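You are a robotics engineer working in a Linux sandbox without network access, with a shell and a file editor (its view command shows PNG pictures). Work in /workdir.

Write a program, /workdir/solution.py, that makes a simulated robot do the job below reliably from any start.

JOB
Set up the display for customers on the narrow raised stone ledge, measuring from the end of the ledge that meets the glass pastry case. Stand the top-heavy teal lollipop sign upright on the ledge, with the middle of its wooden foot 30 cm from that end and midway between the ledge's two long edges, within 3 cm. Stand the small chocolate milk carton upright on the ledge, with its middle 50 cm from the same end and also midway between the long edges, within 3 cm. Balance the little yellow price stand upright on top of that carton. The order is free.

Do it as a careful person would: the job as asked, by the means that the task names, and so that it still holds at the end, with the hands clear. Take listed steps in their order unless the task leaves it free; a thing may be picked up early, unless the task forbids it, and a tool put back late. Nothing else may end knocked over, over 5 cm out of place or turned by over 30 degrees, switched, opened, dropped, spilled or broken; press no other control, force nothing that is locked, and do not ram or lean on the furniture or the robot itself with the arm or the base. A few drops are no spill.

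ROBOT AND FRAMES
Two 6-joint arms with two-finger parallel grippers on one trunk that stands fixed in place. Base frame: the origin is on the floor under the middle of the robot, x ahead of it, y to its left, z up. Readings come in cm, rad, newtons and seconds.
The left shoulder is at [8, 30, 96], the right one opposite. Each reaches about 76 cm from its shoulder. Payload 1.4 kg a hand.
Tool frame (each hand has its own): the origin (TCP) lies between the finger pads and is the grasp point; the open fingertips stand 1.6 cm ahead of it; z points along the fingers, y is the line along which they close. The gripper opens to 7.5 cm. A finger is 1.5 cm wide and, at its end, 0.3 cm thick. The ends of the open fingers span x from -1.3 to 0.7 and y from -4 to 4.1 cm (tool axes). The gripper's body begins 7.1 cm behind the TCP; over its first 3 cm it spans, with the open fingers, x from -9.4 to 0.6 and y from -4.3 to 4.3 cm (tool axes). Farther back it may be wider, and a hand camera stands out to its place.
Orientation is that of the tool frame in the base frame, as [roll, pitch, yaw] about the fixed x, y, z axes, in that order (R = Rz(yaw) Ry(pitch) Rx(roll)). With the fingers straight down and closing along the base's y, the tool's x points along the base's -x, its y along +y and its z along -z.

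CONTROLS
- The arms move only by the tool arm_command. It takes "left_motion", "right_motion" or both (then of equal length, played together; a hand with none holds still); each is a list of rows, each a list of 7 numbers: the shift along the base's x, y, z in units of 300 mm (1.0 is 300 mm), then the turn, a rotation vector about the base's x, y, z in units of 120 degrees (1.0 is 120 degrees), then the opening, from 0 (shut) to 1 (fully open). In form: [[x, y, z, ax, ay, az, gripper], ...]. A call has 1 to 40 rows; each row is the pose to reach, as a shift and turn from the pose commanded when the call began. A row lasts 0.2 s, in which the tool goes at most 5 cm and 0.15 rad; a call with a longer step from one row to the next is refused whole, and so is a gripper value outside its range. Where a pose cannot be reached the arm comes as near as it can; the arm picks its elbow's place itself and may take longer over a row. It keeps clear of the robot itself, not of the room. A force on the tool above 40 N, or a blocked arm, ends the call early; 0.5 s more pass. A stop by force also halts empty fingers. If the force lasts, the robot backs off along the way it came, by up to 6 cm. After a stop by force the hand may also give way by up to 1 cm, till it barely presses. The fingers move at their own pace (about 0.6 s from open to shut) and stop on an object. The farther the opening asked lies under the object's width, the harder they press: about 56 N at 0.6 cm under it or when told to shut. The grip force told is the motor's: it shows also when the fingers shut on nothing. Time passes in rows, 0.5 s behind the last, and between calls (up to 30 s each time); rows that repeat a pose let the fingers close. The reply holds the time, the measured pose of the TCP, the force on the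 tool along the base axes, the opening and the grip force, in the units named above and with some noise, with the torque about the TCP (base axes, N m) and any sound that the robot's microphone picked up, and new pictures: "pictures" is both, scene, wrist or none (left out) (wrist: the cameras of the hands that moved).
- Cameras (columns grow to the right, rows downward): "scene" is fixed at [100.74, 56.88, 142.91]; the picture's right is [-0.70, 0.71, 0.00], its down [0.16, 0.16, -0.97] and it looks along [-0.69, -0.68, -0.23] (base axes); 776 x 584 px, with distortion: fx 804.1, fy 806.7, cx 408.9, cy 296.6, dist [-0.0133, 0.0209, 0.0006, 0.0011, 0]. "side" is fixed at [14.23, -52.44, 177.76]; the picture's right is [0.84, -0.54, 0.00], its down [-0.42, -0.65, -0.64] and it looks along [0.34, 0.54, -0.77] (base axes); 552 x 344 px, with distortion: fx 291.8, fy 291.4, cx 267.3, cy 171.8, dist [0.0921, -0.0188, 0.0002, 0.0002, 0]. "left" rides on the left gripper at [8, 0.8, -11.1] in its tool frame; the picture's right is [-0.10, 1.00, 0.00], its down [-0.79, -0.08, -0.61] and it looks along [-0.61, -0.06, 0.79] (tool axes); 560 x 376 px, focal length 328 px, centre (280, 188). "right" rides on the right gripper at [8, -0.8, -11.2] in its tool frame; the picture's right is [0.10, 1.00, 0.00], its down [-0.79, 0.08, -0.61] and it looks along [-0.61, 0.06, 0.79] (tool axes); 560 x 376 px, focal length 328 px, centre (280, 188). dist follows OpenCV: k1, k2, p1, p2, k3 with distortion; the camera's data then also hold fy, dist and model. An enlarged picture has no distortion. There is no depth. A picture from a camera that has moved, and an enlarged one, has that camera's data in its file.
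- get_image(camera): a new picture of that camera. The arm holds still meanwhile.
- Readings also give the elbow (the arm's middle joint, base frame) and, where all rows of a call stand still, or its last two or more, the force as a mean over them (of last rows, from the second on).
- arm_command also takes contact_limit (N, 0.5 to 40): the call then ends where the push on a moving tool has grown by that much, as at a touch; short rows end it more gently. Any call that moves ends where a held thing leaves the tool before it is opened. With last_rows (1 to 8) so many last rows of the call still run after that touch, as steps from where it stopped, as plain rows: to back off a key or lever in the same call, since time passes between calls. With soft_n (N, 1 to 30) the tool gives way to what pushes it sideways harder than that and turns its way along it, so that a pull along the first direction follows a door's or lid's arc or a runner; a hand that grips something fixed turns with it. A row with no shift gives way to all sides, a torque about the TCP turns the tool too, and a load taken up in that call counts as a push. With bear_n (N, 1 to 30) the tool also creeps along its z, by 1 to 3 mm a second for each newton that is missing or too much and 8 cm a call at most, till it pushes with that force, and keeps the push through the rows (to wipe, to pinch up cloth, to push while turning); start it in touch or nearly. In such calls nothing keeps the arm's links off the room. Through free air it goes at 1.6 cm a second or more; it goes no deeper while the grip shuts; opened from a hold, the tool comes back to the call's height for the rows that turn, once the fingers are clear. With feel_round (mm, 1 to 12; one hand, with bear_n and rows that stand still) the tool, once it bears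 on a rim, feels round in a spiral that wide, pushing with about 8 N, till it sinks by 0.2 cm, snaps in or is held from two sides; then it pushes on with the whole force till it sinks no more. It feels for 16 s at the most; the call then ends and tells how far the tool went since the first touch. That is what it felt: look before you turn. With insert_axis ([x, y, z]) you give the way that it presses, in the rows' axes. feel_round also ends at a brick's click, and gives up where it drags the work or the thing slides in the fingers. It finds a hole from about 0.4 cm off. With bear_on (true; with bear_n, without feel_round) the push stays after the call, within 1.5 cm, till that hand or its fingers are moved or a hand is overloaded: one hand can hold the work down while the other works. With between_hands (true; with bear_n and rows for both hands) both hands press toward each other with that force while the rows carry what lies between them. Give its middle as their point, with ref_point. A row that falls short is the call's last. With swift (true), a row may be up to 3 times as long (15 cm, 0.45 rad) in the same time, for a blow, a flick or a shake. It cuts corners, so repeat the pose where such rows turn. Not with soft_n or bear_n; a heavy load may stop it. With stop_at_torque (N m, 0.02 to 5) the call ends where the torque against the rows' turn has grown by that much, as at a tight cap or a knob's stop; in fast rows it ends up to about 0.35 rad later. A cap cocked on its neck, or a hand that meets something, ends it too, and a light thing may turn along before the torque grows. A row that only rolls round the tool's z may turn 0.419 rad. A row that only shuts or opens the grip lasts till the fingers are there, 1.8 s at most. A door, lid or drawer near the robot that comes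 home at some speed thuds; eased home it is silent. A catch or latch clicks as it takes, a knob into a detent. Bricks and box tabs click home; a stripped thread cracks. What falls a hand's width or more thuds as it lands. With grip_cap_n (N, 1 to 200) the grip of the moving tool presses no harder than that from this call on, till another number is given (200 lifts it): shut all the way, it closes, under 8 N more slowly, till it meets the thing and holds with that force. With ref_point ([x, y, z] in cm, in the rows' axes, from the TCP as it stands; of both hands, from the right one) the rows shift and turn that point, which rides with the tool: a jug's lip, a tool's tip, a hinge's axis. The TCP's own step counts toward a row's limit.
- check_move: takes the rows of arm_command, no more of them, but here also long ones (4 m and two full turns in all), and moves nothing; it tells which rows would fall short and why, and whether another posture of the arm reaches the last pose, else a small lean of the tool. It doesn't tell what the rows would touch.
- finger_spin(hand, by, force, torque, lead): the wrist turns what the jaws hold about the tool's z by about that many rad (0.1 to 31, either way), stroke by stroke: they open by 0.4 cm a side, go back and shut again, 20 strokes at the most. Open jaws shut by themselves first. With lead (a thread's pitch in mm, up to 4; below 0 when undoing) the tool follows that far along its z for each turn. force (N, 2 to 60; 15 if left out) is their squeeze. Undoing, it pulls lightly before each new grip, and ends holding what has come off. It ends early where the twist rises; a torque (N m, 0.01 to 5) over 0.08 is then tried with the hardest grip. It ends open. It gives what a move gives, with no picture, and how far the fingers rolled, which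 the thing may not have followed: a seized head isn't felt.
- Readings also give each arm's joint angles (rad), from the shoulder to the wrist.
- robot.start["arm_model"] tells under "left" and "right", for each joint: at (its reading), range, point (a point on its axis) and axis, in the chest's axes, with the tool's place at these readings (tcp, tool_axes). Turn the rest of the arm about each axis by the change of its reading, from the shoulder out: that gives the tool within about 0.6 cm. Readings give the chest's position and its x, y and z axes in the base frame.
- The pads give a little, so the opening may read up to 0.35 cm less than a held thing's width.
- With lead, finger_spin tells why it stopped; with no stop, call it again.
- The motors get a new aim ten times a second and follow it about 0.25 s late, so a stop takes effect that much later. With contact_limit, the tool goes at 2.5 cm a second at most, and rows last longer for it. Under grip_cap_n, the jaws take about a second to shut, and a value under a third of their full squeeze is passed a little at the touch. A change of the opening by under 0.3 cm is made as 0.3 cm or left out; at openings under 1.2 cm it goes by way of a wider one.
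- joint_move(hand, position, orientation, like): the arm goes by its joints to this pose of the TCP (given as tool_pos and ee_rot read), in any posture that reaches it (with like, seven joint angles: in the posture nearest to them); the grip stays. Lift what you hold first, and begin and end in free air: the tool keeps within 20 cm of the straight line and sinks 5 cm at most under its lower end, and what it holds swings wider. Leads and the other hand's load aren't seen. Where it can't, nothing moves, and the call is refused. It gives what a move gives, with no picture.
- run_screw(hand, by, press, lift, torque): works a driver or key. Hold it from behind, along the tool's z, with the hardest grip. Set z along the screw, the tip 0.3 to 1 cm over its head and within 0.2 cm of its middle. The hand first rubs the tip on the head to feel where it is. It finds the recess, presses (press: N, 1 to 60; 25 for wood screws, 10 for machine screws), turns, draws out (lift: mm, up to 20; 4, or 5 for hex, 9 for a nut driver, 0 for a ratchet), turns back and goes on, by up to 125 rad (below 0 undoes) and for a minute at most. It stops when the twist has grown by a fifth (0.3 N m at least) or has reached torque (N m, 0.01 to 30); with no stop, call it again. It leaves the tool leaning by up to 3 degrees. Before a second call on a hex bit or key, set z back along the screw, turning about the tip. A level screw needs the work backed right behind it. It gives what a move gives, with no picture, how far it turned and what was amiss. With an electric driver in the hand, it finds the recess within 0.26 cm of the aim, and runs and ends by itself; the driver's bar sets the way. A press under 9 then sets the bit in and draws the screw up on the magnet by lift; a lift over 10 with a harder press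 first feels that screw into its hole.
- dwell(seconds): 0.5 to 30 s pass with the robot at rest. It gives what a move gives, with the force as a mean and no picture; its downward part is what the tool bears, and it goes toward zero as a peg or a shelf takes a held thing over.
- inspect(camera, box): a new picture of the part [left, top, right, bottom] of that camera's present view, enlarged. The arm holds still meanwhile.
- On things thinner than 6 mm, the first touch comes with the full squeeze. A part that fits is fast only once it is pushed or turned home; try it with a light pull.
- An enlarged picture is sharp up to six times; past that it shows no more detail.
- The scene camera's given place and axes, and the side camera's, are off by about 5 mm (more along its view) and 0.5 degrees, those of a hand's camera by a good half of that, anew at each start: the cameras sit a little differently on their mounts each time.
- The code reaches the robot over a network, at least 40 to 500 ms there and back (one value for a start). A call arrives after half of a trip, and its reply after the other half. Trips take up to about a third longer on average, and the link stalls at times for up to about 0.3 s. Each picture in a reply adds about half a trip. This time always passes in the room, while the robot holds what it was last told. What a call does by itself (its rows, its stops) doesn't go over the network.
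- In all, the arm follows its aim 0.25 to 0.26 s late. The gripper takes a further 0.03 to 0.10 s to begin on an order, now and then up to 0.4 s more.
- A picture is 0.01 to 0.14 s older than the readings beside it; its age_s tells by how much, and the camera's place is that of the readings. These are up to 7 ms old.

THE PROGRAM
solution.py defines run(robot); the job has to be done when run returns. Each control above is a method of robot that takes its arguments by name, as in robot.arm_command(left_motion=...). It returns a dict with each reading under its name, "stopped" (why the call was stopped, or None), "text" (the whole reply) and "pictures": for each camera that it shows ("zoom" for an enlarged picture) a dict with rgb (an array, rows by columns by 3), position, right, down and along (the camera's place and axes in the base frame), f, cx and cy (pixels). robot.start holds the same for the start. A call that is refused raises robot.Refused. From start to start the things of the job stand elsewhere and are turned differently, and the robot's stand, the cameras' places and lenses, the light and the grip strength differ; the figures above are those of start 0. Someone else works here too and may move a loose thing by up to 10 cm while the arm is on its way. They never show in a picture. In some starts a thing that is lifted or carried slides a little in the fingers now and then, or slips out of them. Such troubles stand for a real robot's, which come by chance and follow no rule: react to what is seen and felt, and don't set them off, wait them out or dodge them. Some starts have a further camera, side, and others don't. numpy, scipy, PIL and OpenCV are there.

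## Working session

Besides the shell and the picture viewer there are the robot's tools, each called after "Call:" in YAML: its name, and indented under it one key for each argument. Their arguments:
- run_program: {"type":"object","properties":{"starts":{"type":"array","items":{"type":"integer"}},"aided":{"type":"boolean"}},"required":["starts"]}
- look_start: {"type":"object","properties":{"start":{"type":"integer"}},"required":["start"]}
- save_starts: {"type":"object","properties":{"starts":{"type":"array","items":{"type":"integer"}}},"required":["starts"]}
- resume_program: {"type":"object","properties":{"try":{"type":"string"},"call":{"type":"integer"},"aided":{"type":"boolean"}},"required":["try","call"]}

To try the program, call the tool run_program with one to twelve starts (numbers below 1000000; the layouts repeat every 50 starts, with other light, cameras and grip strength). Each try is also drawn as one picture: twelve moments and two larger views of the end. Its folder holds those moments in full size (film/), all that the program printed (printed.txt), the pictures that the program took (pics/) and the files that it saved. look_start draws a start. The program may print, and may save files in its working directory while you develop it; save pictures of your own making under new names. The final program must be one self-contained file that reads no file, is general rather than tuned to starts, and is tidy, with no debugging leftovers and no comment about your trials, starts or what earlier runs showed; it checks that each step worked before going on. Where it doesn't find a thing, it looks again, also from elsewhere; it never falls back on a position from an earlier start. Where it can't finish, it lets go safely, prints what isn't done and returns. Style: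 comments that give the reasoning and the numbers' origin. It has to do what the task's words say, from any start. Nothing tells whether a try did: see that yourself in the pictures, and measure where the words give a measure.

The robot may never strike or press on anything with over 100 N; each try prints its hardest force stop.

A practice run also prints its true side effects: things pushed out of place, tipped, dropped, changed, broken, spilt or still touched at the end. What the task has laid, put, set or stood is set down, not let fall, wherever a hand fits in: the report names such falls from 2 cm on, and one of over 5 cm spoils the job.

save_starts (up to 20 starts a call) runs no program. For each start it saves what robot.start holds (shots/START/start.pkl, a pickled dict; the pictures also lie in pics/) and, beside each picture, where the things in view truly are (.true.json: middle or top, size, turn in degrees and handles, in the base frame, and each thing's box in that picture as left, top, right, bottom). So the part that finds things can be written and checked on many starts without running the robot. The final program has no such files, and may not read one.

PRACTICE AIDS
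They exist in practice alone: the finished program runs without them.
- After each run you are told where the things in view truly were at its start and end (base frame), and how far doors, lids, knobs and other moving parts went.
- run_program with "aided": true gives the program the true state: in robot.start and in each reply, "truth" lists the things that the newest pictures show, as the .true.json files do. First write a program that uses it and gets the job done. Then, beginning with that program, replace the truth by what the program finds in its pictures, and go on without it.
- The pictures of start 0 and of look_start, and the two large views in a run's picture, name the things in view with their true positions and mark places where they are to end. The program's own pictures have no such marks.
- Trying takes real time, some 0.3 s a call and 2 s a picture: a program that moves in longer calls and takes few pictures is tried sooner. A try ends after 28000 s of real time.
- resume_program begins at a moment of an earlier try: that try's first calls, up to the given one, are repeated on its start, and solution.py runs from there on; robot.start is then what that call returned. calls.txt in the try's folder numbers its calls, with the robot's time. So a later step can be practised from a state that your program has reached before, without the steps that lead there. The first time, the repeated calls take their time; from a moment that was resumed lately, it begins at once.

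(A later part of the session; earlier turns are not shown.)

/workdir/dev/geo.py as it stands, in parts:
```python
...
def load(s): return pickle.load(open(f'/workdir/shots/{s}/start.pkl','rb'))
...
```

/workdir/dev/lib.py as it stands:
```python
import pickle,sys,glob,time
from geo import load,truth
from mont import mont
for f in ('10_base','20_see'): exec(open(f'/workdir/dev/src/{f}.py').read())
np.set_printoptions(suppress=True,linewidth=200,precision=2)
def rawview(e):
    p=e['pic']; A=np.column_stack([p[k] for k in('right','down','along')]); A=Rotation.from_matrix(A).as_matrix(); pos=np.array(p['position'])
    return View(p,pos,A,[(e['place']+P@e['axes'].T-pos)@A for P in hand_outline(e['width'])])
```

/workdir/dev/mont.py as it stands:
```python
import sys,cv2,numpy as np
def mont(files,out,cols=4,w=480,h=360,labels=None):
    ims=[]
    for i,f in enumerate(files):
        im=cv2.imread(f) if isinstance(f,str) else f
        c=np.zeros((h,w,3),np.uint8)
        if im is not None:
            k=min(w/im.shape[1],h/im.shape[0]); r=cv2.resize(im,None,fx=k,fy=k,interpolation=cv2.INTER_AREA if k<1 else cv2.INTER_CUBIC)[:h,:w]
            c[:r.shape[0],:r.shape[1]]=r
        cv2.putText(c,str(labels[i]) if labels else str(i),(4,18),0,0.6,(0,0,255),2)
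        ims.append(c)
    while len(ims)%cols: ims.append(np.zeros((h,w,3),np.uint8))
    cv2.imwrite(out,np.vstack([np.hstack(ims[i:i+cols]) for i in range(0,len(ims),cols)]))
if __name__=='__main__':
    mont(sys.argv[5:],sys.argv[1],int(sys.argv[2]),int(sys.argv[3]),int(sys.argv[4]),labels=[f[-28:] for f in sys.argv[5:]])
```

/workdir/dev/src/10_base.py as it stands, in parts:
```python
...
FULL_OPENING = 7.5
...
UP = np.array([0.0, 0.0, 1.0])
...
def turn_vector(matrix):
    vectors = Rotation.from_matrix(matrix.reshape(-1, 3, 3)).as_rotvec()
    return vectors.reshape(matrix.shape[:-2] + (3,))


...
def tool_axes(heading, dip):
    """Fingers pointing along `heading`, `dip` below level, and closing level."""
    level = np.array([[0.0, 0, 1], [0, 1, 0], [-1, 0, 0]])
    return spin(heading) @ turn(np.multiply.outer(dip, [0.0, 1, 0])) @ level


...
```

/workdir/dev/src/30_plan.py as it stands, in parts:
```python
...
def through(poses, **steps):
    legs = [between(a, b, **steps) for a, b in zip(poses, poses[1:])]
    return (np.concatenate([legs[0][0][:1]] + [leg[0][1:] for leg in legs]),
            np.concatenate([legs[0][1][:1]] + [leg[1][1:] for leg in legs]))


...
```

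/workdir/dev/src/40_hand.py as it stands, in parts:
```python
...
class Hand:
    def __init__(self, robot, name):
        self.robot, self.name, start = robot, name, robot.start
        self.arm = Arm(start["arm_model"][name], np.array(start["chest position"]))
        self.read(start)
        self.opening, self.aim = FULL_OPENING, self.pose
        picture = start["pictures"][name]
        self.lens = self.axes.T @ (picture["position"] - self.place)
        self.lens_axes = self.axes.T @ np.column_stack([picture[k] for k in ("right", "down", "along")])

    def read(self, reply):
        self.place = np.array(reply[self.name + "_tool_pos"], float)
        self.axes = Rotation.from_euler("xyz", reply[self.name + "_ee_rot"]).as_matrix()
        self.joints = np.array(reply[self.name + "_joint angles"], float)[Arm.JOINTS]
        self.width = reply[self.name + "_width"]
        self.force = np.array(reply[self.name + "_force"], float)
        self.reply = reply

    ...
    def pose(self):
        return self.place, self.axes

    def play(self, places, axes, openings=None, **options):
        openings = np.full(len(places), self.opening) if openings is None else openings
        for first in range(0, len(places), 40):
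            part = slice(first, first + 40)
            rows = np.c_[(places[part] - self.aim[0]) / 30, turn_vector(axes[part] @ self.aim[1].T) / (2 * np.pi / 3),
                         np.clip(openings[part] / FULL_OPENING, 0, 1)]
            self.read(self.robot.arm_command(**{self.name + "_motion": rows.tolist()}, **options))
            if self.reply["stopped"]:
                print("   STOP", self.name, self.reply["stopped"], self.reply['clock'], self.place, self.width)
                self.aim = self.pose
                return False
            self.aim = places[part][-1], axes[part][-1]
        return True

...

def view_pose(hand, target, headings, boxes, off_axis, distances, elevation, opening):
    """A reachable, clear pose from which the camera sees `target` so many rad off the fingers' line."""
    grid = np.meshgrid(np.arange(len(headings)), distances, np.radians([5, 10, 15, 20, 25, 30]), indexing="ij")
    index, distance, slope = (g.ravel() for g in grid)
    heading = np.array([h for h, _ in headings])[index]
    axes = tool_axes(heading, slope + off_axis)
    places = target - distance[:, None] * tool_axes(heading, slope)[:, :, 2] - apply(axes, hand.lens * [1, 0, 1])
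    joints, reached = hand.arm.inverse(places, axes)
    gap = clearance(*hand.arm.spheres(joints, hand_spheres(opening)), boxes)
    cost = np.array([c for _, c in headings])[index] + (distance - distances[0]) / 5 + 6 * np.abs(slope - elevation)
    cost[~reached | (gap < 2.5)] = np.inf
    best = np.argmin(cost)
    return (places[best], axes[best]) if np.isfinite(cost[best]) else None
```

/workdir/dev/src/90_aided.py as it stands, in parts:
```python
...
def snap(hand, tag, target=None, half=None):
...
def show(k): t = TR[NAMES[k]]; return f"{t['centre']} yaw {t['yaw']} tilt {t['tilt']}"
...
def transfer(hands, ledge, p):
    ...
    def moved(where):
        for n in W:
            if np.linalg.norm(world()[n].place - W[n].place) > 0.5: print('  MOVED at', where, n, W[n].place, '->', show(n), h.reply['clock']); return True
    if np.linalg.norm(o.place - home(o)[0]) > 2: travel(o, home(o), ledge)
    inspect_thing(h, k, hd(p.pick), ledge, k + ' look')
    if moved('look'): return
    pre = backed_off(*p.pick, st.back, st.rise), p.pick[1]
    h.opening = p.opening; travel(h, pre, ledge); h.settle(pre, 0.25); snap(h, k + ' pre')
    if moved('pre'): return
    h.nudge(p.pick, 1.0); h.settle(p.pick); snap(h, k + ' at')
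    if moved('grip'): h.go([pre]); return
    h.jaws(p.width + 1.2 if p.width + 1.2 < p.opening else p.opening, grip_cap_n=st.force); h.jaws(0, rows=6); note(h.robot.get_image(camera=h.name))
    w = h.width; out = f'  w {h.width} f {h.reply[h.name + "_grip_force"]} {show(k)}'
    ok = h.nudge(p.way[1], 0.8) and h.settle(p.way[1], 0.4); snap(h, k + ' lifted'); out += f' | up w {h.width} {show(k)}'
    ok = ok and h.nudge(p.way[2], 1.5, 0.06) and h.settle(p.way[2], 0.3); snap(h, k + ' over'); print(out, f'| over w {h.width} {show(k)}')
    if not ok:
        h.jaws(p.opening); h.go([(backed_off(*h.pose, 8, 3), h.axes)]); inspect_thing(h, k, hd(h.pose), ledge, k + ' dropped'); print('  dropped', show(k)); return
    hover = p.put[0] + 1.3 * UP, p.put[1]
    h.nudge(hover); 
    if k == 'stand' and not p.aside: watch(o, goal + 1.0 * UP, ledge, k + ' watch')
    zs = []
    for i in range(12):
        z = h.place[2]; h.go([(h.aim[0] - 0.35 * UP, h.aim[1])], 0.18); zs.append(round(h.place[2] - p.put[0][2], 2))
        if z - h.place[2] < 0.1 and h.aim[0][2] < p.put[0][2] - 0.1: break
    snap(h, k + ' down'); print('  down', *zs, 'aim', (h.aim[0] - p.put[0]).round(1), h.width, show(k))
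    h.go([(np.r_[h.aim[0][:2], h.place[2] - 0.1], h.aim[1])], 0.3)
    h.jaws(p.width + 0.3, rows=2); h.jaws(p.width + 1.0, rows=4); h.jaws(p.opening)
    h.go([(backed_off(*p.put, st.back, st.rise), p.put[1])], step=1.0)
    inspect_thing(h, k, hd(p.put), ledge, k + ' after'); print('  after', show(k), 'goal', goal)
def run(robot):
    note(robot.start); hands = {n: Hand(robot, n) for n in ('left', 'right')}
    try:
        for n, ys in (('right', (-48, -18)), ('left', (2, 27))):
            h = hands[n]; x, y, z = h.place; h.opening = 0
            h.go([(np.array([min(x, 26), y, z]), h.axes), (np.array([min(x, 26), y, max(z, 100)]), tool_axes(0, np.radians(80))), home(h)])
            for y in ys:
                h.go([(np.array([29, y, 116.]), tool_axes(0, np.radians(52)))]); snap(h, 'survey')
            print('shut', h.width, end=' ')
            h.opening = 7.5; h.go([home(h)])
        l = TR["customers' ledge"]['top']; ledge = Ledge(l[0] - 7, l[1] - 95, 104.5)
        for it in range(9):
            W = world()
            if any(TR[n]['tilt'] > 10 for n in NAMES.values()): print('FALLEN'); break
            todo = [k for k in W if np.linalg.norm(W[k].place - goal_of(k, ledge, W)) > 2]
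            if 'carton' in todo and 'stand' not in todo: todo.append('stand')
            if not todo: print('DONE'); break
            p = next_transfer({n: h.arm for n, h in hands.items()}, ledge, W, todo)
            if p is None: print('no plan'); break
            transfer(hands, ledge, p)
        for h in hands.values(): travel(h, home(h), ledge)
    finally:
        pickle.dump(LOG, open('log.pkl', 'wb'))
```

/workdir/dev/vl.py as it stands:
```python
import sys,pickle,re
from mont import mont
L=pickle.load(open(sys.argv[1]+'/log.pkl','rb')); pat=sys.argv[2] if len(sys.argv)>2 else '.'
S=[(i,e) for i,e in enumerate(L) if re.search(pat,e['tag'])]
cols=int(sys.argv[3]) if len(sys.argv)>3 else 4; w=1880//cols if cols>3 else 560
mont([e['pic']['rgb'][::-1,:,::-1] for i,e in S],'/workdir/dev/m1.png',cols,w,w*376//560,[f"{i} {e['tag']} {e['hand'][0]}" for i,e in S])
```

```bash
cd /workdir/dev; cat > t1.py <<'E'
from lib import *
for r in ('006_start0','006_start1','006_start3','006_start12'):
    L=pickle.load(open(f'/workdir/runs/{r}/log.pkl','rb'))
    print(r)
    for e in L:
        if e['tag']=='survey': print(e['hand'],e['place'],e['joints'], np.degrees(turn_vector(e['axes']@tool_axes(0,np.radians(52)).T)))
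E
python3 t1.py; python3 - <<'E'
import pickle
s=pickle.load(open('/workdir/shots/0/start.pkl','rb'))
print(s.keys()); print(s['text'][:1500]); print(s['arm_model']['left'])
E
```

```text
006_start0
right [ 28.94 -47.94 116.09] [-0.83 -0.04  1.16  1.53  1.1  -0.71] [-0.3   0.01 -0.44]
right [ 29.03 -18.04 115.87] [ 0.63 -0.2   1.32  1.45  1.94  0.52] [ 0.39 -0.1   0.1 ]
left [ 28.54   9.92 115.59] [0.91 0.   1.15 1.53 2.08 0.78] [-0.61 -0.68 -0.28]
left [ 28.37  34.75 115.69] [-0.3  -0.36  1.46  1.39  1.39 -0.23] [-0.07 -0.79  0.32]
006_start1
right [ 29.03 -47.91 115.98] [-0.83 -0.03  1.16  1.53  1.1  -0.71] [-0.16  0.07 -0.22]
right [ 28.93 -17.93 115.9 ] [ 0.64 -0.2   1.32  1.46  1.94  0.53] [0.16 0.07 0.22]
left [ 28.35   9.73 115.48] [ 0.92 -0.    1.16  1.52  2.08  0.79] [-0.61 -0.9  -0.39]
left [ 28.4   34.85 115.38] [-0.3  -0.37  1.48  1.38  1.38 -0.24] [-0.02 -0.73 -0.11]
006_start3
right [ 28.85 -48.03 115.8 ] [-0.84 -0.04  1.17  1.52  1.1  -0.72] [-0.16  0.01 -0.15]
right [ 28.93 -17.95 115.94] [ 0.64 -0.2   1.32  1.46  1.94  0.53] [0.3  0.01 0.14]
left [ 28.52   9.77 115.49] [0.91 0.   1.15 1.52 2.08 0.79] [-0.75 -0.56 -0.38]
left [ 28.48  34.81 115.37] [-0.3  -0.36  1.47  1.38  1.39 -0.24] [ 0.03 -0.62  0.11]
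006_start12
right [ 28.82 -47.89 115.92] [-0.84 -0.04  1.18  1.52  1.09 -0.72] [-0.16 -0.27 -0.22]
right [ 29.08 -18.01 116.02] [ 0.63 -0.19  1.31  1.46  1.94  0.52] [0.16 0.01 0.1 ]
left [ 28.48   9.81 115.45] [0.91 0.01 1.15 1.53 2.07 0.78] [-0.48 -0.27 -0.47]
left [ 28.33  34.69 115.42] [-0.29 -0.37  1.47  1.39  1.39 -0.23] [-0.16 -0.39  0.19]
dict_keys(['stopped', 'text', 'clock', 'left_tool_pos', 'left_ee_rot', 'left_force', 'left_moment', 'left_width', 'left_grip_force', 'left_joint angles', 'left_elbow', 'right_tool_pos', 'right_ee_rot', 'right_force', 'right_moment', 'right_width', 'right_grip_force', 'right_joint angles', 'right_elbow', 'chest position', 'chest axes', 'pictures', 'arm_model'])
clock: 0.0
left_tool_pos: [30.83, 30.17, 77.29]
left_ee_rot: [3.134, 0.01, 3.138]
left_force: [0.2, 0.1, 0.0]
left_moment: [0.01, -0.04, -0.01]
left_width: 7.5
left_grip_force: 0.1
left_joint angles: [-0.002, 0.401, 0.0, 2.26, 0.471, 1.578, -0.005]
left_elbow: [18.31, 30.02, 120.31]
right_tool_pos: [30.93, -30.03, 77.11]
right_ee_rot: [-3.131, 0.014, -3.133]
right_force: [0.2, -0.6, -0.2]
right_moment: [-0.05, -0.02, -0.01]
right_width: 7.5
right_grip_force: 0.0
right_joint angles: [0.005, 0.407, 0.0, 2.26, 0.461, 1.581, -0.003]
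right_elbow: [18.51, -29.9, 120.2]
chest position: [0.0, 0.0, 96.0]
chest axes: [[1.0, 0.0, 0.0], [0.0, 1.0, 0.0], [0.0, 0.0, 1.0]]
{'at': [-0.00192, 0.40073, 0.0, 2.25933, 0.47037, 1.57708, -0.00524], 'range': [[-2.58309, 3.01942], [-1.53589, 2.05949], [0.0, 0.0], [0.03491, 3.05433], [-1.53589, 1.53589], [0.03491, 3.10669], [-2.05949, 2.05949]], 'point': [[6.0, 30.0, -4.09], [8.0, 30.0, 0.0], [8.0, 30.0, 0.0], [18.3, 30.02, 24.31], [34.96, 30.05, 5.37], [38.99, 30.06, -1.99], [35.08, 30.08, -5.56]], 'axis': [[0.0, 0.0, -1.0], [-0.0019, 1.0, 0.0], [0.0, 0.0, 0.0], [-0.0019, 1.0, 0.0], [-0.0019, 1.0, 0.0], [0.9999, 0.0019, 0.011], [-0.011, -0.0064, 0.9999]], 'slides': [False, False, False, False, False, False, False], 'tcp': [30.83, 30.18, -18.71], 'tool_axes': [[-0.9999, 0.0033, -0.011], [0.0032, 1.0, 0.0064], [0.011, 0.0064, -0.9999]]}
```

```bash
cd /workdir/dev/src; python3 - <<'E'
s=open('40_hand.py').read()
a=s.index('    def play(self'); b=s.index('def view_pose')
s=s[:a]+'''    def play(self, shifts, turns, openings, **options):
        for first in range(0, len(shifts), 40):
            part = slice(first, first + 40)
            since = (shifts[first - 1], turns[first - 1]) if first else (np.zeros(3), np.eye(3))
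            rows = np.c_[(shifts[part] - since[0]) / 30, turn_vector(turns[part] @ since[1].T) / (2 * np.pi / 3),
                         np.clip(openings[part] / FULL_OPENING, 0, 1)]
            self.read(self.robot.arm_command(**{self.name + "_motion": rows.tolist()}, **options))
            if self.reply["stopped"]:
                print("   STOP", self.name, self.reply["stopped"], self.reply['clock'], self.place, self.width)
                return False
        return True

    def go(self, poses, step=3.0, angle=0.1, **options):
        places, axes = through([self.pose] + list(poses), step=step, angle=angle)
        return self.play(places[1:] - self.place, axes[1:] @ self.axes.T, np.full(len(places) - 1, self.opening), **options)

    def nudge(self, pose, step=0.6, angle=0.03, **options):
        return self.go([pose], step, angle, **options)

    def shift(self, vector, step):
        return self.go([(self.place + vector, self.axes)], step)

    def settle(self, pose, within=0.12, tries=4):
        for i in range(tries):
            if np.linalg.norm(pose[0] - self.place) < within:
                break
            if not self.nudge(pose): return False
        return True

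    def jaws(self, opening, rows=4, **options):
        openings = np.r_[np.linspace(min(self.width, FULL_OPENING), opening, rows + 1)[1:], opening]
        self.opening = opening
        return self.play(np.zeros((rows + 1, 3)), np.tile(np.eye(3), (rows + 1, 1, 1)), openings, **options)


'''+s[b:]
s=s.replace("self.opening, self.aim = FULL_OPENING, self.pose","self.opening = FULL_OPENING")
open('40_hand.py','w').write(s)
s=open('90_aided.py').read()
s=s.replace("""        z = h.place[2]; h.go([(h.aim[0] - 0.35 * UP, h.aim[1])], 0.18); zs.append(round(h.place[2] - p.put[0][2], 2))
        if z - h.place[2] < 0.1 and h.aim[0][2] < p.put[0][2] - 0.1: break
    snap(h, k + ' down'); print('  down', *zs, 'aim', (h.aim[0] - p.put[0]).round(1), h.width, show(k))
    h.go([(np.r_[h.aim[0][:2], h.place[2] - 0.1], h.aim[1])], 0.3)
""","""        z = h.place[2]; h.shift(-0.35 * UP, 0.18); zs.append(round(h.place[2] - p.put[0][2], 2))
        if i > 1 and zs[-3] - zs[-1] < 0.2: break
    snap(h, k + ' down'); print('  down', *zs, h.width, show(k))
    h.shift(0.35 * UP, 0.3)
""").replace("('left', (2, 27))","('left', (11, 36))")
s=s.replace("h.nudge(hover); ","h.nudge(hover); h.settle(hover, 0.2)")
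s=s.replace("if moved('grip'): h.go([pre]); return","if moved('grip'): h.go([pre]); return")
open('90_aided.py','w').write(s)
E
cat 10_base.py 30_plan.py 40_hand.py 90_aided.py > ../../solution.py; grep -n "aim" ../../solution.py
```

```text
(no output)
```

Call:
run_program:
  starts: [50,53,55,56,57,58]
  aided: true

```text
start 50: the program ran to its end; ended at 229 s after 171 calls; force stops 0; side effects: none; picture: runs/007_start50/film.png
truly, at the start (base frame, cm): lollipop sign middle [50.0, -18.2, 116.9], turned -90.0 degrees; customers' ledge top [51.2, 36.2, 104.5], turned -90.0 degrees; chocolate milk carton middle [51.3, 14.8, 108.7], turned 113.0 degrees; price stand middle [51.1, 0.5, 106.1], turned 92.0 degrees; tumbler middle [65.0, 21.0, 94.6], turned -90.0 degrees; espresso cup middle [70.5, 31.0, 92.8], turned 10.0 degrees; steel milk jug middle [65.5, 9.5, 95.5], turned 0.0 degrees
truly, at the end (base frame, cm): lollipop sign middle [50.9, -29.0, 116.9], turned -91.0 degrees; customers' ledge top [51.2, 36.2, 104.5], turned -90.0 degrees; chocolate milk carton middle [51.4, -9.0, 108.7], turned 141.0 degrees; price stand middle [51.4, -9.5, 114.6], turned 151.0 degrees; tumbler middle [65.0, 21.0, 94.6], turned -90.0 degrees
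shut 0.0 shut 0.0 sign  [50.0, -18.2, 116.9] yaw -90.0 tilt 0 right c3.4 w1.0 slant 0 dip 8 az 0>0
  w 0.87 f 41.1 [50.1, -17.7, 117.2] yaw -91.0 tilt 5 | up w 1.05 [49.9, -18.0, 117.4] yaw -93.0 tilt 5 | over w 0.81 [50.9, -28.6, 117.2] yaw -92.0 tilt 4
  down 2.03 2.01 2.0 0.81 [50.9, -28.6, 117.2] yaw -92.0 tilt 3
  after [50.9, -29.0, 116.9] yaw -91.0 tilt 0 goal [ 51.2 -28.8 104.5]
stand * [51.1, 0.5, 106.1] yaw 92.0 tilt 0 left c5.6 w0.3 slant 20 dip 37 az -68>-40
  w 1.12 f 6.7 [51.2, 0.3, 106.1] yaw 113.0 tilt 1 | up w 1.12 [51.3, 0.3, 108.7] yaw 113.0 tilt 2 | over w 1.12 [51.5, 0.5, 108.0] yaw 141.0 tilt 2
  down 0.93 0.72 0.35 -0.09 -0.11 -0.19 1.12 [51.6, 0.3, 106.1] yaw 142.0 tilt 2
  after [51.6, 0.3, 106.1] yaw 142.0 tilt 0 goal [ 51.1   0.5 104.5]
carton  [51.3, 14.8, 108.7] yaw 113.0 tilt 0 left c0.3 w4.0 slant 0 dip 31 az -67>-40
  w 4.03 f 6.5 [51.4, 14.8, 108.8] yaw 114.0 tilt 1 | up w 4.0 [48.4, 15.1, 113.6] yaw 115.0 tilt 3 | over w 4.0 [48.2, -8.8, 113.9] yaw 141.0 tilt 3
  down 0.6 0.61 0.56 4.0 [51.4, -9.0, 108.8] yaw 141.0 tilt 1
  after [51.4, -9.0, 108.7] yaw 141.0 tilt 0 goal [ 51.2  -8.8 104.5]
stand  [51.6, 0.3, 106.1] yaw 142.0 tilt 0 left c0.9 w0.3 slant 10 dip 14 az -28>-30
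  w 0.19 f 9.2 [51.5, -0.1, 106.1] yaw 153.0 tilt 0 | up w 0.19 [51.5, -0.1, 117.1] yaw 153.0 tilt 1 | over w 0.19 [51.6, -9.3, 116.9] yaw 151.0 tilt 0
  down 0.98 0.64 0.39 -0.07 -0.08 -0.06 0.19 [51.4, -9.5, 114.7] yaw 151.0 tilt 1
  after [51.4, -9.5, 114.6] yaw 151.0 tilt 0 goal [ 51.4  -9.  113. ]
DONE

start 53: the program ran to its end; ended at 262 s after 162 calls; force stops 0; side effects: none; picture: runs/007_start53/film.png
truly, at the start (base frame, cm): lollipop sign middle [48.4, -9.9, 116.9], turned -90.0 degrees; customers' ledge top [46.2, 41.2, 104.5], turned -90.0 degrees; chocolate milk carton middle [43.7, 10.0, 108.7], turned -127.0 degrees; price stand middle [45.5, 2.6, 106.1], turned -175.0 degrees; tumbler middle [60.0, 26.0, 94.6], turned -90.0 degrees; steel milk jug middle [60.5, 14.5, 95.5], turned 0.0 degrees; espresso cup middle [65.5, 36.0, 92.8], turned 10.0 degrees; sugar pourer middle [58.5, 3.5, 96.7], turned -90.0 degrees
truly, at the end (base frame, cm): lollipop sign middle [46.0, -24.0, 116.9], turned -90.0 degrees; customers' ledge top [46.2, 41.2, 104.5], turned -90.0 degrees; chocolate milk carton middle [46.6, -4.1, 108.7], turned -128.0 degrees; price stand middle [46.7, -3.7, 114.6], turned 149.0 degrees; tumbler middle [60.0, 26.0, 94.6], turned -90.0 degrees; steel milk jug middle [60.5, 14.5, 95.5], turned 0.0 degrees; sugar pourer middle [58.5, 3.5, 96.7], turned -90.0 degrees; espresso cup middle [65.5, 36.0, 92.8], turned 10.0 degrees
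shut 0.0 shut 0.0 sign  [48.4, -9.9, 116.9] yaw -90.0 tilt 0 right c3.4 w1.0 slant 0 dip 8 az 0>0
  w 0.86 f 41.1 [48.4, -9.4, 117.2] yaw -91.0 tilt 4 | up w 0.86 [48.5, -9.3, 118.3] yaw -91.0 tilt 6 | over w 0.86 [46.0, -23.4, 118.7] yaw -91.0 tilt 4
  down 1.23 0.76 0.59 0.55 0.52 0.86 [46.0, -23.5, 117.2] yaw -91.0 tilt 4
  after [46.0, -24.0, 116.9] yaw -90.0 tilt 0 goal [ 46.2 -23.8 104.5]
stand * [45.5, 2.6, 106.1] yaw -175.0 tilt 0 left c6.0 w0.3 slant 10 dip 14 az 15>-40
  w 0.16 f 9.8 [45.6, 2.3, 106.2] yaw -166.0 tilt 8 | up w 0.16 [45.4, 2.5, 116.6] yaw -166.0 tilt 8 | over w 0.16 [46.4, 16.9, 116.3] yaw 140.0 tilt 4
  down 0.87 0.59 0.55 0.5 0.16 [46.5, 17.0, 106.2] yaw 140.0 tilt 4
  after [46.5, 17.0, 106.1] yaw 139.0 tilt 0 goal [ 46.2  17.2 104.5]
carton  [43.7, 10.0, 108.7] yaw -127.0 tilt 0 right c0.0 w4.0 slant 0 dip 31 az 53>50
  w 4.1 f 10.1 [44.1, 9.8, 108.8] yaw -127.0 tilt 0 | up w 3.98 [44.4, 9.7, 110.7] yaw -125.0 tilt 4 | over w 3.98 [46.4, -4.1, 111.0] yaw -128.0 tilt 3
  down 0.88 0.44 0.14 -0.08 -0.06 -0.07 3.98 [46.4, -4.1, 109.0] yaw -128.0 tilt 4
  after [46.6, -4.1, 108.7] yaw -127.0 tilt 0 goal [ 46.2  -3.8 104.5]
stand  [46.5, 17.0, 106.1] yaw 139.0 tilt 0 left c1.2 w0.3 slant 10 dip 14 az -31>-30
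  w 1.09 f 20.0 [46.6, 17.3, 106.2] yaw 148.0 tilt 5 | up w 1.09 [46.6, 17.4, 116.9] yaw 149.0 tilt 5 | over w 1.09 [46.6, -3.4, 116.7] yaw 150.0 tilt 7
  down 0.84 0.36 0.18 0.16 1.09 [46.9, -3.7, 114.7] yaw 150.0 tilt 8
  after [46.7, -3.7, 114.6] yaw 149.0 tilt 0 goal [ 46.6  -4.1 113. ]
DONE

start 55: the program ran to its end; ended at 240 s after 162 calls; force stops 0; side effects: none; picture: runs/007_start55/film.png
truly, at the start (base frame, cm): lollipop sign middle [53.9, -11.6, 116.9], turned -90.0 degrees; customers' ledge top [51.2, 41.2, 104.5], turned -90.0 degrees; chocolate milk carton middle [52.9, 29.0, 108.7], turned 136.0 degrees; price stand middle [53.4, 7.5, 106.1], turned 104.0 degrees; tumbler middle [65.0, 26.0, 94.6], turned -90.0 degrees; steel milk jug middle [65.5, 14.5, 95.5], turned 0.0 degrees; espresso cup middle [70.5, 36.0, 92.8], turned 10.0 degrees
truly, at the end (base frame, cm): lollipop sign middle [51.1, -23.7, 116.9], turned -90.0 degrees; customers' ledge top [51.2, 41.2, 104.5], turned -90.0 degrees; chocolate milk carton middle [51.0, -4.3, 108.7], turned 139.0 degrees; price stand middle [50.3, -5.0, 114.6], turned 140.0 degrees; tumbler middle [65.0, 26.0, 94.6], turned -90.0 degrees; steel milk jug middle [65.5, 14.5, 95.5], turned 0.0 degrees
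shut 0.0 shut 0.0 sign  [53.9, -11.6, 116.9] yaw -90.0 tilt 0 right c3.4 w1.0 slant 0 dip 8 az 0>0
  w 0.93 f 39.8 [53.9, -11.7, 117.0] yaw -90.0 tilt 1 | up w 0.93 [54.0, -11.6, 118.9] yaw -90.0 tilt 2 | over w 0.93 [51.1, -23.8, 118.8] yaw -89.0 tilt 1
  down 1.32 0.79 0.6 0.23 0.12 0.12 0.93 [50.9, -24.0, 117.1] yaw -90.0 tilt 2
  after [51.1, -23.7, 116.9] yaw -90.0 tilt 0 goal [ 51.2 -23.8 104.5]
stand * [53.4, 7.5, 106.1] yaw 104.0 tilt 0 left c3.8 w0.3 slant 10 dip 37 az -66>-40
  w 0.11 f 35.3 [52.9, 7.3, 106.1] yaw 114.0 tilt 1 | up w 0.11 [52.9, 7.2, 107.8] yaw 114.0 tilt 1 | over w 0.11 [52.8, 6.9, 107.9] yaw 140.0 tilt 3
  down 1.22 1.06 1.06 0.11 [53.1, 6.7, 106.4] yaw 140.0 tilt 6
  after [53.1, 6.7, 106.1] yaw 140.0 tilt 0 goal [ 53.4   7.5 104.5]
carton  [52.9, 29.0, 108.7] yaw 136.0 tilt 0 left c0.0 w4.0 slant 0 dip 31 az -44>-40
  w 4.0 f 12.2 [52.9, 29.0, 108.8] yaw 136.0 tilt 0 | up w 4.0 [52.9, 29.0, 113.6] yaw 136.0 tilt 1 | over w 4.0 [51.1, -4.1, 112.9] yaw 140.0 tilt 1
  down 1.34 1.03 1.02 1.07 4.0 [50.9, -4.3, 108.9] yaw 140.0 tilt 2
  after [51.0, -4.3, 108.7] yaw 139.0 tilt 0 goal [ 51.2  -3.8 104.5]
stand  [53.1, 6.7, 106.1] yaw 140.0 tilt 0 left c1.5 w0.3 slant 10 dip 20 az -30>-40
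  w 0.11 f 30.7 [52.7, 6.1, 106.1] yaw 150.0 tilt 1 | up w 0.11 [52.6, 6.1, 116.5] yaw 150.0 tilt 1 | over w 0.11 [50.5, -4.9, 116.5] yaw 140.0 tilt 1
  down 1.08 0.8 0.33 0.29 0.3 0.11 [50.4, -5.0, 114.6] yaw 140.0 tilt 1
  after [50.3, -5.0, 114.6] yaw 140.0 tilt 0 goal [ 51.   -4.3 113. ]
DONE

start 56: the program ran to its end; ended at 159 s after 130 calls; force stops 0; side effects: none; picture: runs/007_start56/film.png
truly, at the start (base frame, cm): lollipop sign middle [49.4, -14.3, 116.9], turned -90.0 degrees; customers' ledge top [51.2, 36.2, 104.5], turned -90.0 degrees; chocolate milk carton middle [49.7, 28.8, 108.7], turned 73.0 degrees; price stand middle [51.2, 14.1, 106.1], turned 3.0 degrees; tumbler middle [65.0, 21.0, 94.6], turned -90.0 degrees; espresso cup middle [70.5, 31.0, 92.8], turned 10.0 degrees; steel milk jug middle [65.5, 9.5, 95.5], turned 0.0 degrees
truly, at the end (base frame, cm): lollipop sign middle [51.5, -28.9, 116.9], turned -86.0 degrees; customers' ledge top [51.2, 36.2, 104.5], turned -90.0 degrees; chocolate milk carton middle [52.0, -8.0, 108.7], turned 82.0 degrees; price stand middle [52.5, -7.2, 114.6], turned -11.0 degrees; tumbler middle [65.0, 21.0, 94.6], turned -90.0 degrees
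shut 0.0 shut 0.0 sign  [49.4, -14.3, 116.9] yaw -90.0 tilt 0 right c3.4 w1.0 slant 0 dip 8 az 0>0
  w 0.92 f 45.6 [49.4, -14.1, 117.1] yaw -90.0 tilt 2 | up w 0.91 [49.5, -14.0, 119.2] yaw -89.0 tilt 2 | over w 0.94 [51.2, -28.6, 119.0] yaw -87.0 tilt 1
  down 1.02 0.66 0.36 0.19 0.18 0.94 [51.2, -28.6, 117.1] yaw -87.0 tilt 2
  after [51.5, -28.9, 116.9] yaw -86.0 tilt 0 goal [ 51.2 -28.8 104.5]
carton  [49.7, 28.8, 108.7] yaw 73.0 tilt 0 left c1.6 w6.0 slant 0 dip 24 az -17>-20
  w 6.22 f 12.8 [49.7, 28.8, 108.8] yaw 73.0 tilt 0 | up w 6.0 [49.9, 29.1, 113.0] yaw 70.0 tilt 8 | over w 5.99 [51.9, -7.9, 112.8] yaw 68.0 tilt 11
  down 1.49 1.47 1.45 5.99 [52.1, -8.4, 109.3] yaw 68.0 tilt 10
  after [52.0, -8.0, 108.7] yaw 82.0 tilt 0 goal [ 51.2  -8.8 104.5]
stand  [51.2, 14.1, 106.1] yaw 3.0 tilt 0 left c0.9 w0.3 slant 0 dip 14 az 3>-10
  w 0.17 f 9.1 [51.1, 15.0, 106.2] yaw 2.0 tilt 7 | up w 0.17 [50.9, 14.8, 116.8] yaw 2.0 tilt 7 | over w 0.17 [52.4, -7.2, 116.5] yaw -11.0 tilt 7
  down 1.2 0.4 0.17 0.18 0.18 0.17 [52.5, -7.5, 114.7] yaw -11.0 tilt 7
  after [52.5, -7.2, 114.6] yaw -11.0 tilt 0 goal [ 52.  -8. 113.]
DONE

start 57: the program ran to its end; ended at 221 s after 158 calls; force stops 0; side effects: none; picture: runs/007_start57/film.png
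truly, at the start (base frame, cm): lollipop sign middle [51.7, -4.8, 116.9], turned -90.0 degrees; customers' ledge top [51.2, 46.2, 104.5], turned -90.0 degrees; chocolate milk carton middle [52.1, 25.6, 108.7], turned 126.0 degrees; price stand middle [53.9, 10.0, 106.1], turned -69.0 degrees; tumbler middle [65.0, 31.0, 94.6], turned -90.0 degrees; steel milk jug middle [65.5, 19.5, 95.5], turned 0.0 degrees; sandwich press plug middle [57.3, 53.0, 97.5], turned 90.0 degrees; espresso cup middle [70.5, 41.0, 92.8], turned 10.0 degrees; sugar pourer middle [63.5, 8.5, 96.7], turned -90.0 degrees; sandwich press cord middle [62.2, 58.9, 91.0]
truly, at the end (base frame, cm): lollipop sign middle [51.4, -18.6, 117.0], turned -90.0 degrees; customers' ledge top [51.2, 46.2, 104.5], turned -90.0 degrees; chocolate milk carton middle [50.9, 0.9, 108.7], turned 129.0 degrees; price stand middle [51.0, 0.8, 114.6], turned -52.0 degrees; steel milk jug middle [65.5, 19.5, 95.5], turned 0.0 degrees; sandwich press plug middle [57.3, 53.0, 97.5], turned 90.0 degrees; tumbler middle [65.0, 31.0, 94.6], turned -90.0 degrees
shut 0.0 shut 0.0 sign  [51.7, -4.8, 116.9] yaw -90.0 tilt 0 right c3.4 w1.0 slant 0 dip 8 az 0>0
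  w 0.92 f 44.9 [51.7, -4.4, 117.0] yaw -90.0 tilt 0 | up w 0.92 [51.8, -4.3, 118.3] yaw -90.0 tilt 2 | over w 0.92 [51.6, -18.5, 118.7] yaw -90.0 tilt 1
  down 0.92 0.77 0.54 0.24 0.1 0.12 0.92 [51.3, -18.6, 117.0] yaw -90.0 tilt 1
  after [51.4, -18.6, 117.0] yaw -90.0 tilt 0 goal [ 51.2 -18.8 104.5]
stand * [53.9, 10.0, 106.1] yaw -69.0 tilt 0 left c3.7 w0.3 slant 10 dip 37 az -59>-40
  w 0.19 f 8.1 [54.2, 10.2, 106.2] yaw -60.0 tilt 0 | up w 0.19 [54.1, 10.3, 108.7] yaw -60.0 tilt 0 | over w 0.19 [54.1, 10.5, 108.2] yaw -42.0 tilt 1
  down 0.81 0.42 0.17 -0.27 -0.32 -0.31 0.19 [54.2, 10.4, 106.1] yaw -41.0 tilt 1
  after [54.1, 10.4, 106.1] yaw -41.0 tilt 0 goal [ 53.9  10.  104.5]
carton  [52.1, 25.6, 108.7] yaw 126.0 tilt 0 left c0.1 w4.0 slant 0 dip 31 az -54>-50
  w 4.0 f 11.0 [52.1, 25.6, 108.8] yaw 126.0 tilt 0 | up w 4.0 [52.2, 25.5, 114.0] yaw 125.0 tilt 0 | over w 4.0 [51.0, 0.6, 113.9] yaw 129.0 tilt 1
  down 1.48 0.98 0.75 0.33 0.29 0.24 4.0 [50.9, 0.9, 108.8] yaw 129.0 tilt 0
  after [50.9, 0.9, 108.7] yaw 129.0 tilt 0 goal [ 51.2   1.2 104.5]
stand  [54.1, 10.4, 106.1] yaw -41.0 tilt 0 left c2.5 w0.3 slant 20 dip 20 az -21>-50
  w 0.17 f 8.4 [54.3, 10.7, 106.1] yaw -23.0 tilt 0 | up w 0.17 [54.3, 10.8, 116.6] yaw -23.0 tilt 0 | over w 0.17 [51.1, 0.9, 116.7] yaw -52.0 tilt 1
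  down 1.43 1.24 0.89 0.53 0.23 0.01 0.04 0.17 [51.0, 0.8, 114.7] yaw -52.0 tilt 1
  after [51.0, 0.8, 114.6] yaw -52.0 tilt 0 goal [ 50.9   0.9 113. ]
DONE

start 58: the program ran to its end; ended at 196 s after 123 calls; force stops 0; side effects: none; picture: runs/007_start58/film.png
truly, at the start (base frame, cm): lollipop sign middle [56.7, -17.5, 116.9], turned -90.0 degrees; customers' ledge top [56.2, 36.2, 104.5], turned -90.0 degrees; chocolate milk carton middle [55.4, 26.3, 108.7], turned -170.0 degrees; price stand middle [55.4, -0.6, 106.1], turned 139.0 degrees; tumbler middle [70.0, 21.0, 94.6], turned -90.0 degrees; steel milk jug middle [70.5, 9.5, 95.5], turned 0.0 degrees; espresso cup middle [75.5, 31.0, 92.8], turned 10.0 degrees
truly, at the end (base frame, cm): lollipop sign middle [56.3, -28.8, 116.9], turned -92.0 degrees; customers' ledge top [56.2, 36.2, 104.5], turned -90.0 degrees; chocolate milk carton middle [56.3, -9.6, 108.7], turned 170.0 degrees; price stand middle [55.6, -10.4, 114.6], turned 140.0 degrees
shut 0.0 shut 0.0 sign  [56.7, -17.5, 116.9] yaw -90.0 tilt 0 right c3.4 w1.0 slant 0 dip 8 az 0>0
  w 0.86 f 43.2 [56.7, -16.9, 117.1] yaw -91.0 tilt 3 | up w 0.86 [56.9, -16.8, 118.7] yaw -91.0 tilt 3 | over w 0.86 [56.2, -28.5, 118.9] yaw -91.0 tilt 2
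  down 1.15 0.87 0.51 0.25 0.06 0.08 0.86 [56.1, -28.5, 117.1] yaw -91.0 tilt 2
  after [56.3, -28.8, 116.9] yaw -92.0 tilt 0 goal [ 56.2 -28.8 104.5]
carton  [55.4, 26.3, 108.7] yaw -170.0 tilt 0 left c0.2 w4.0 slant 0 dip 17 az 10>-10
  w 4.01 f 11.7 [55.4, 26.2, 108.8] yaw -170.0 tilt 0 | up w 3.99 [52.3, 26.1, 113.3] yaw -170.0 tilt 1 | over w 3.99 [53.0, -9.4, 113.1] yaw 170.0 tilt 1
  down 1.02 1.02 0.96 3.99 [56.2, -9.5, 108.9] yaw 170.0 tilt 2
  after [56.3, -9.6, 108.7] yaw 170.0 tilt 0 goal [ 56.2  -8.8 104.5]
stand  [55.4, -0.6, 106.1] yaw 139.0 tilt 0 left c0.9 w0.3 slant 0 dip 14 az -41>-40
  w 0.08 f 59.2 [54.8, -1.3, 106.1] yaw 139.0 tilt 1 | up w 0.08 [54.9, -1.4, 116.5] yaw 140.0 tilt 1 | over w 0.08 [55.4, -10.4, 116.4] yaw 140.0 tilt 0
  down 0.88 0.59 0.54 0.49 0.08 [55.7, -10.5, 114.6] yaw 140.0 tilt 0
  after [55.6, -10.4, 114.6] yaw 140.0 tilt 0 goal [ 56.3  -9.6 113. ]
DONE
```

```bash
cd /workdir/dev; python3 vl.py /workdir/runs/007_start53 'survey|sign|carton' 4
```

```text
(no output)
```

View /workdir/dev/m1.png

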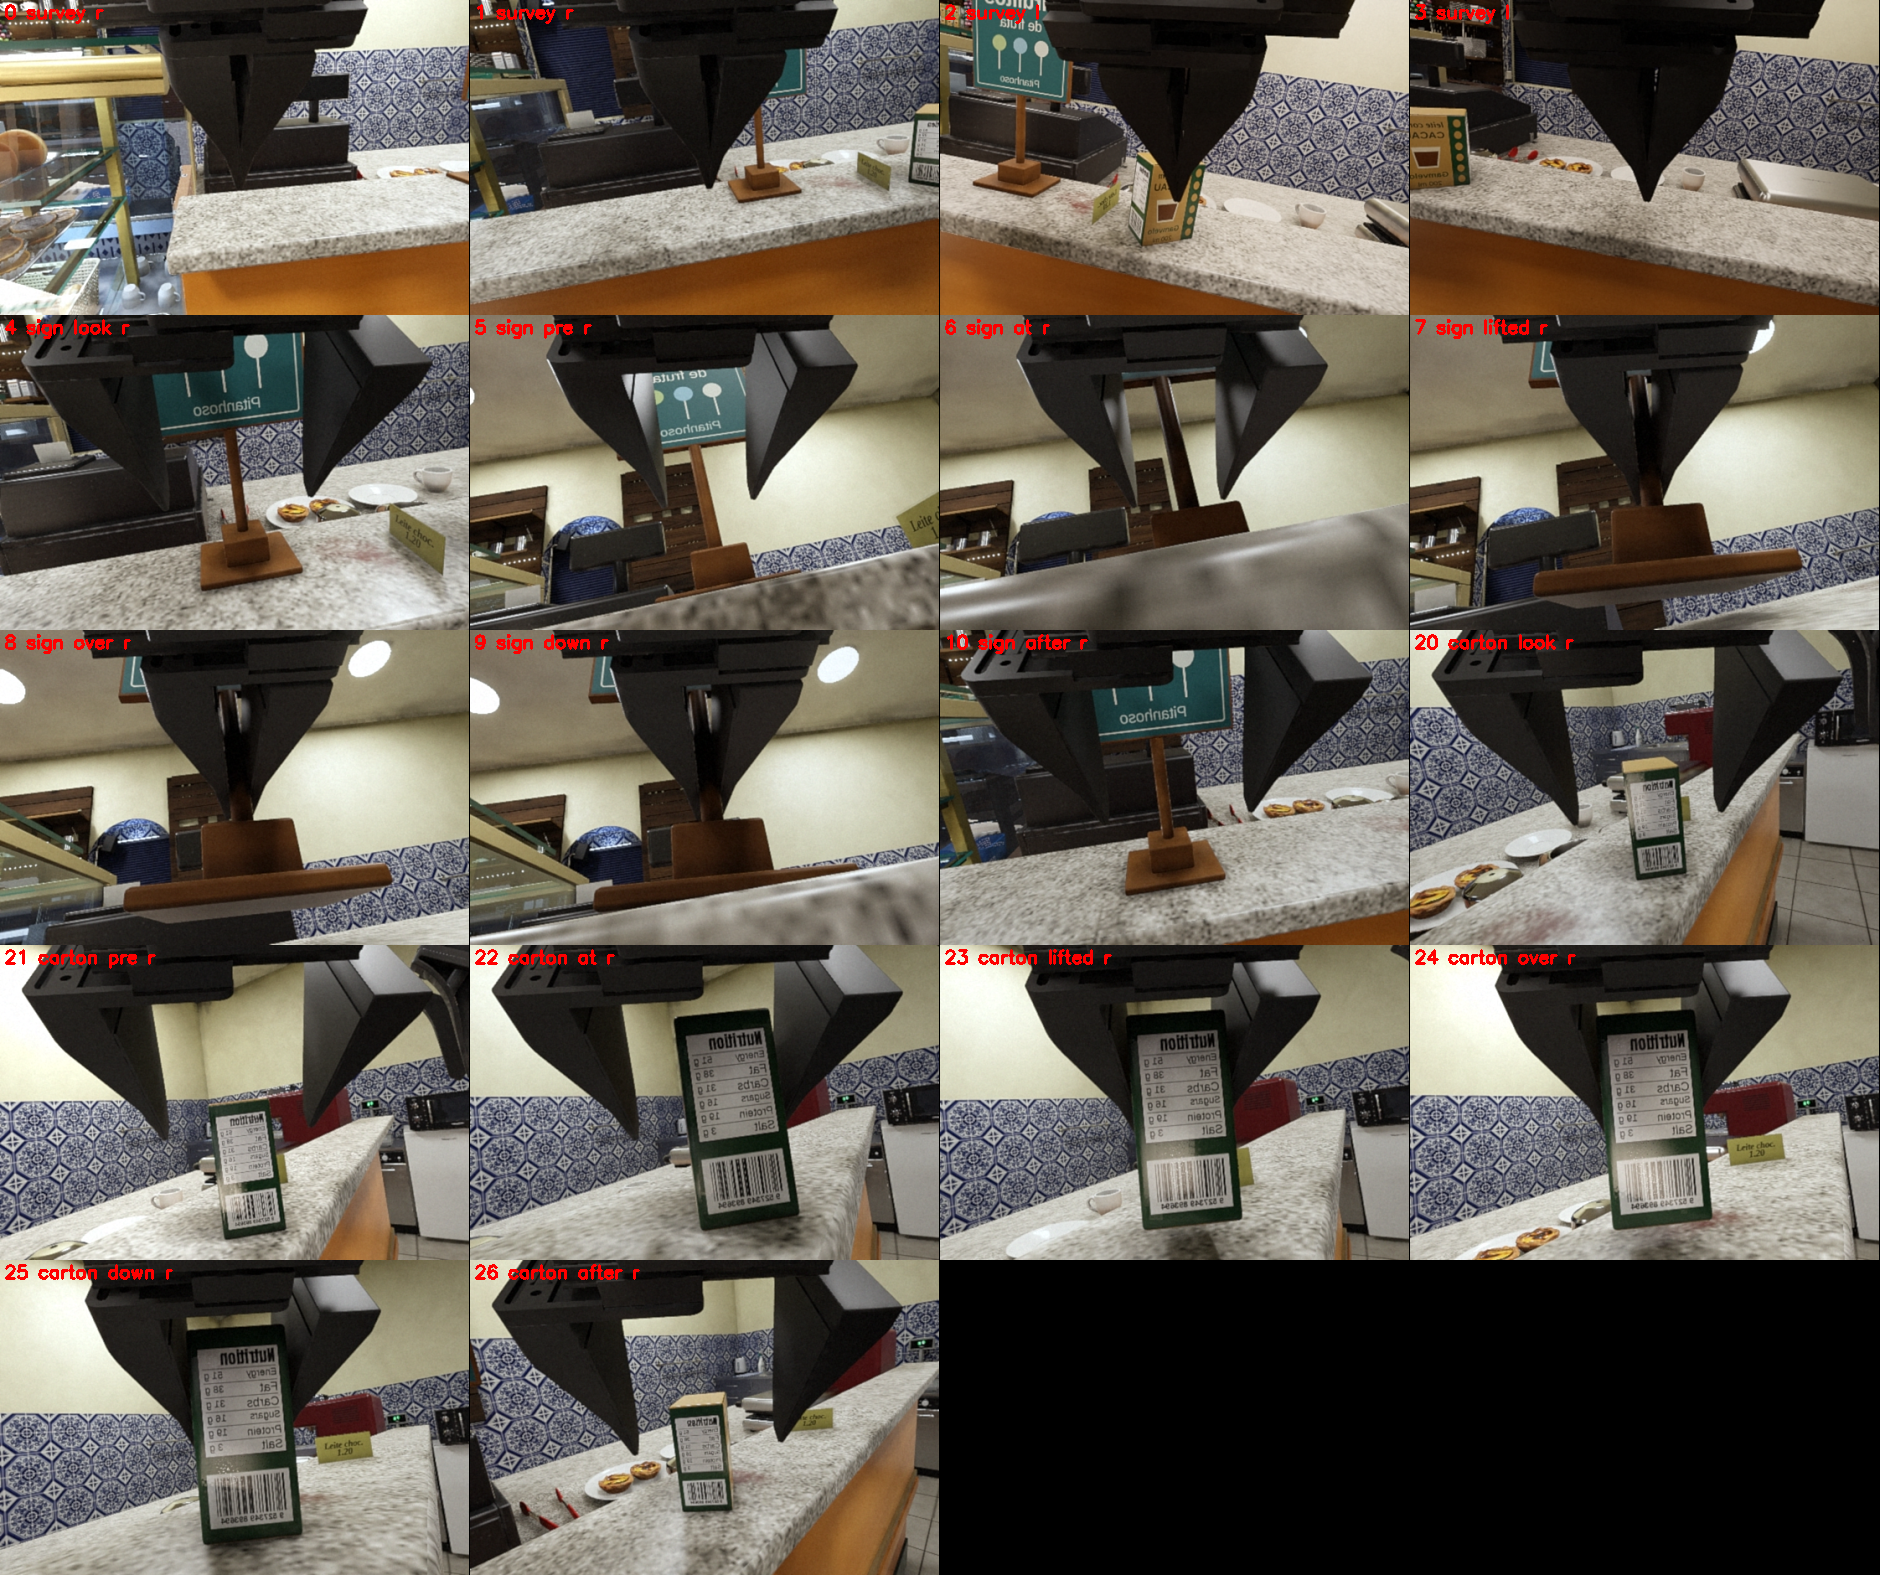

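```bash
cd /workdir/dev; python3 vl.py /workdir/runs/007_start53 'stand' 5
```

```text
(no output)
```

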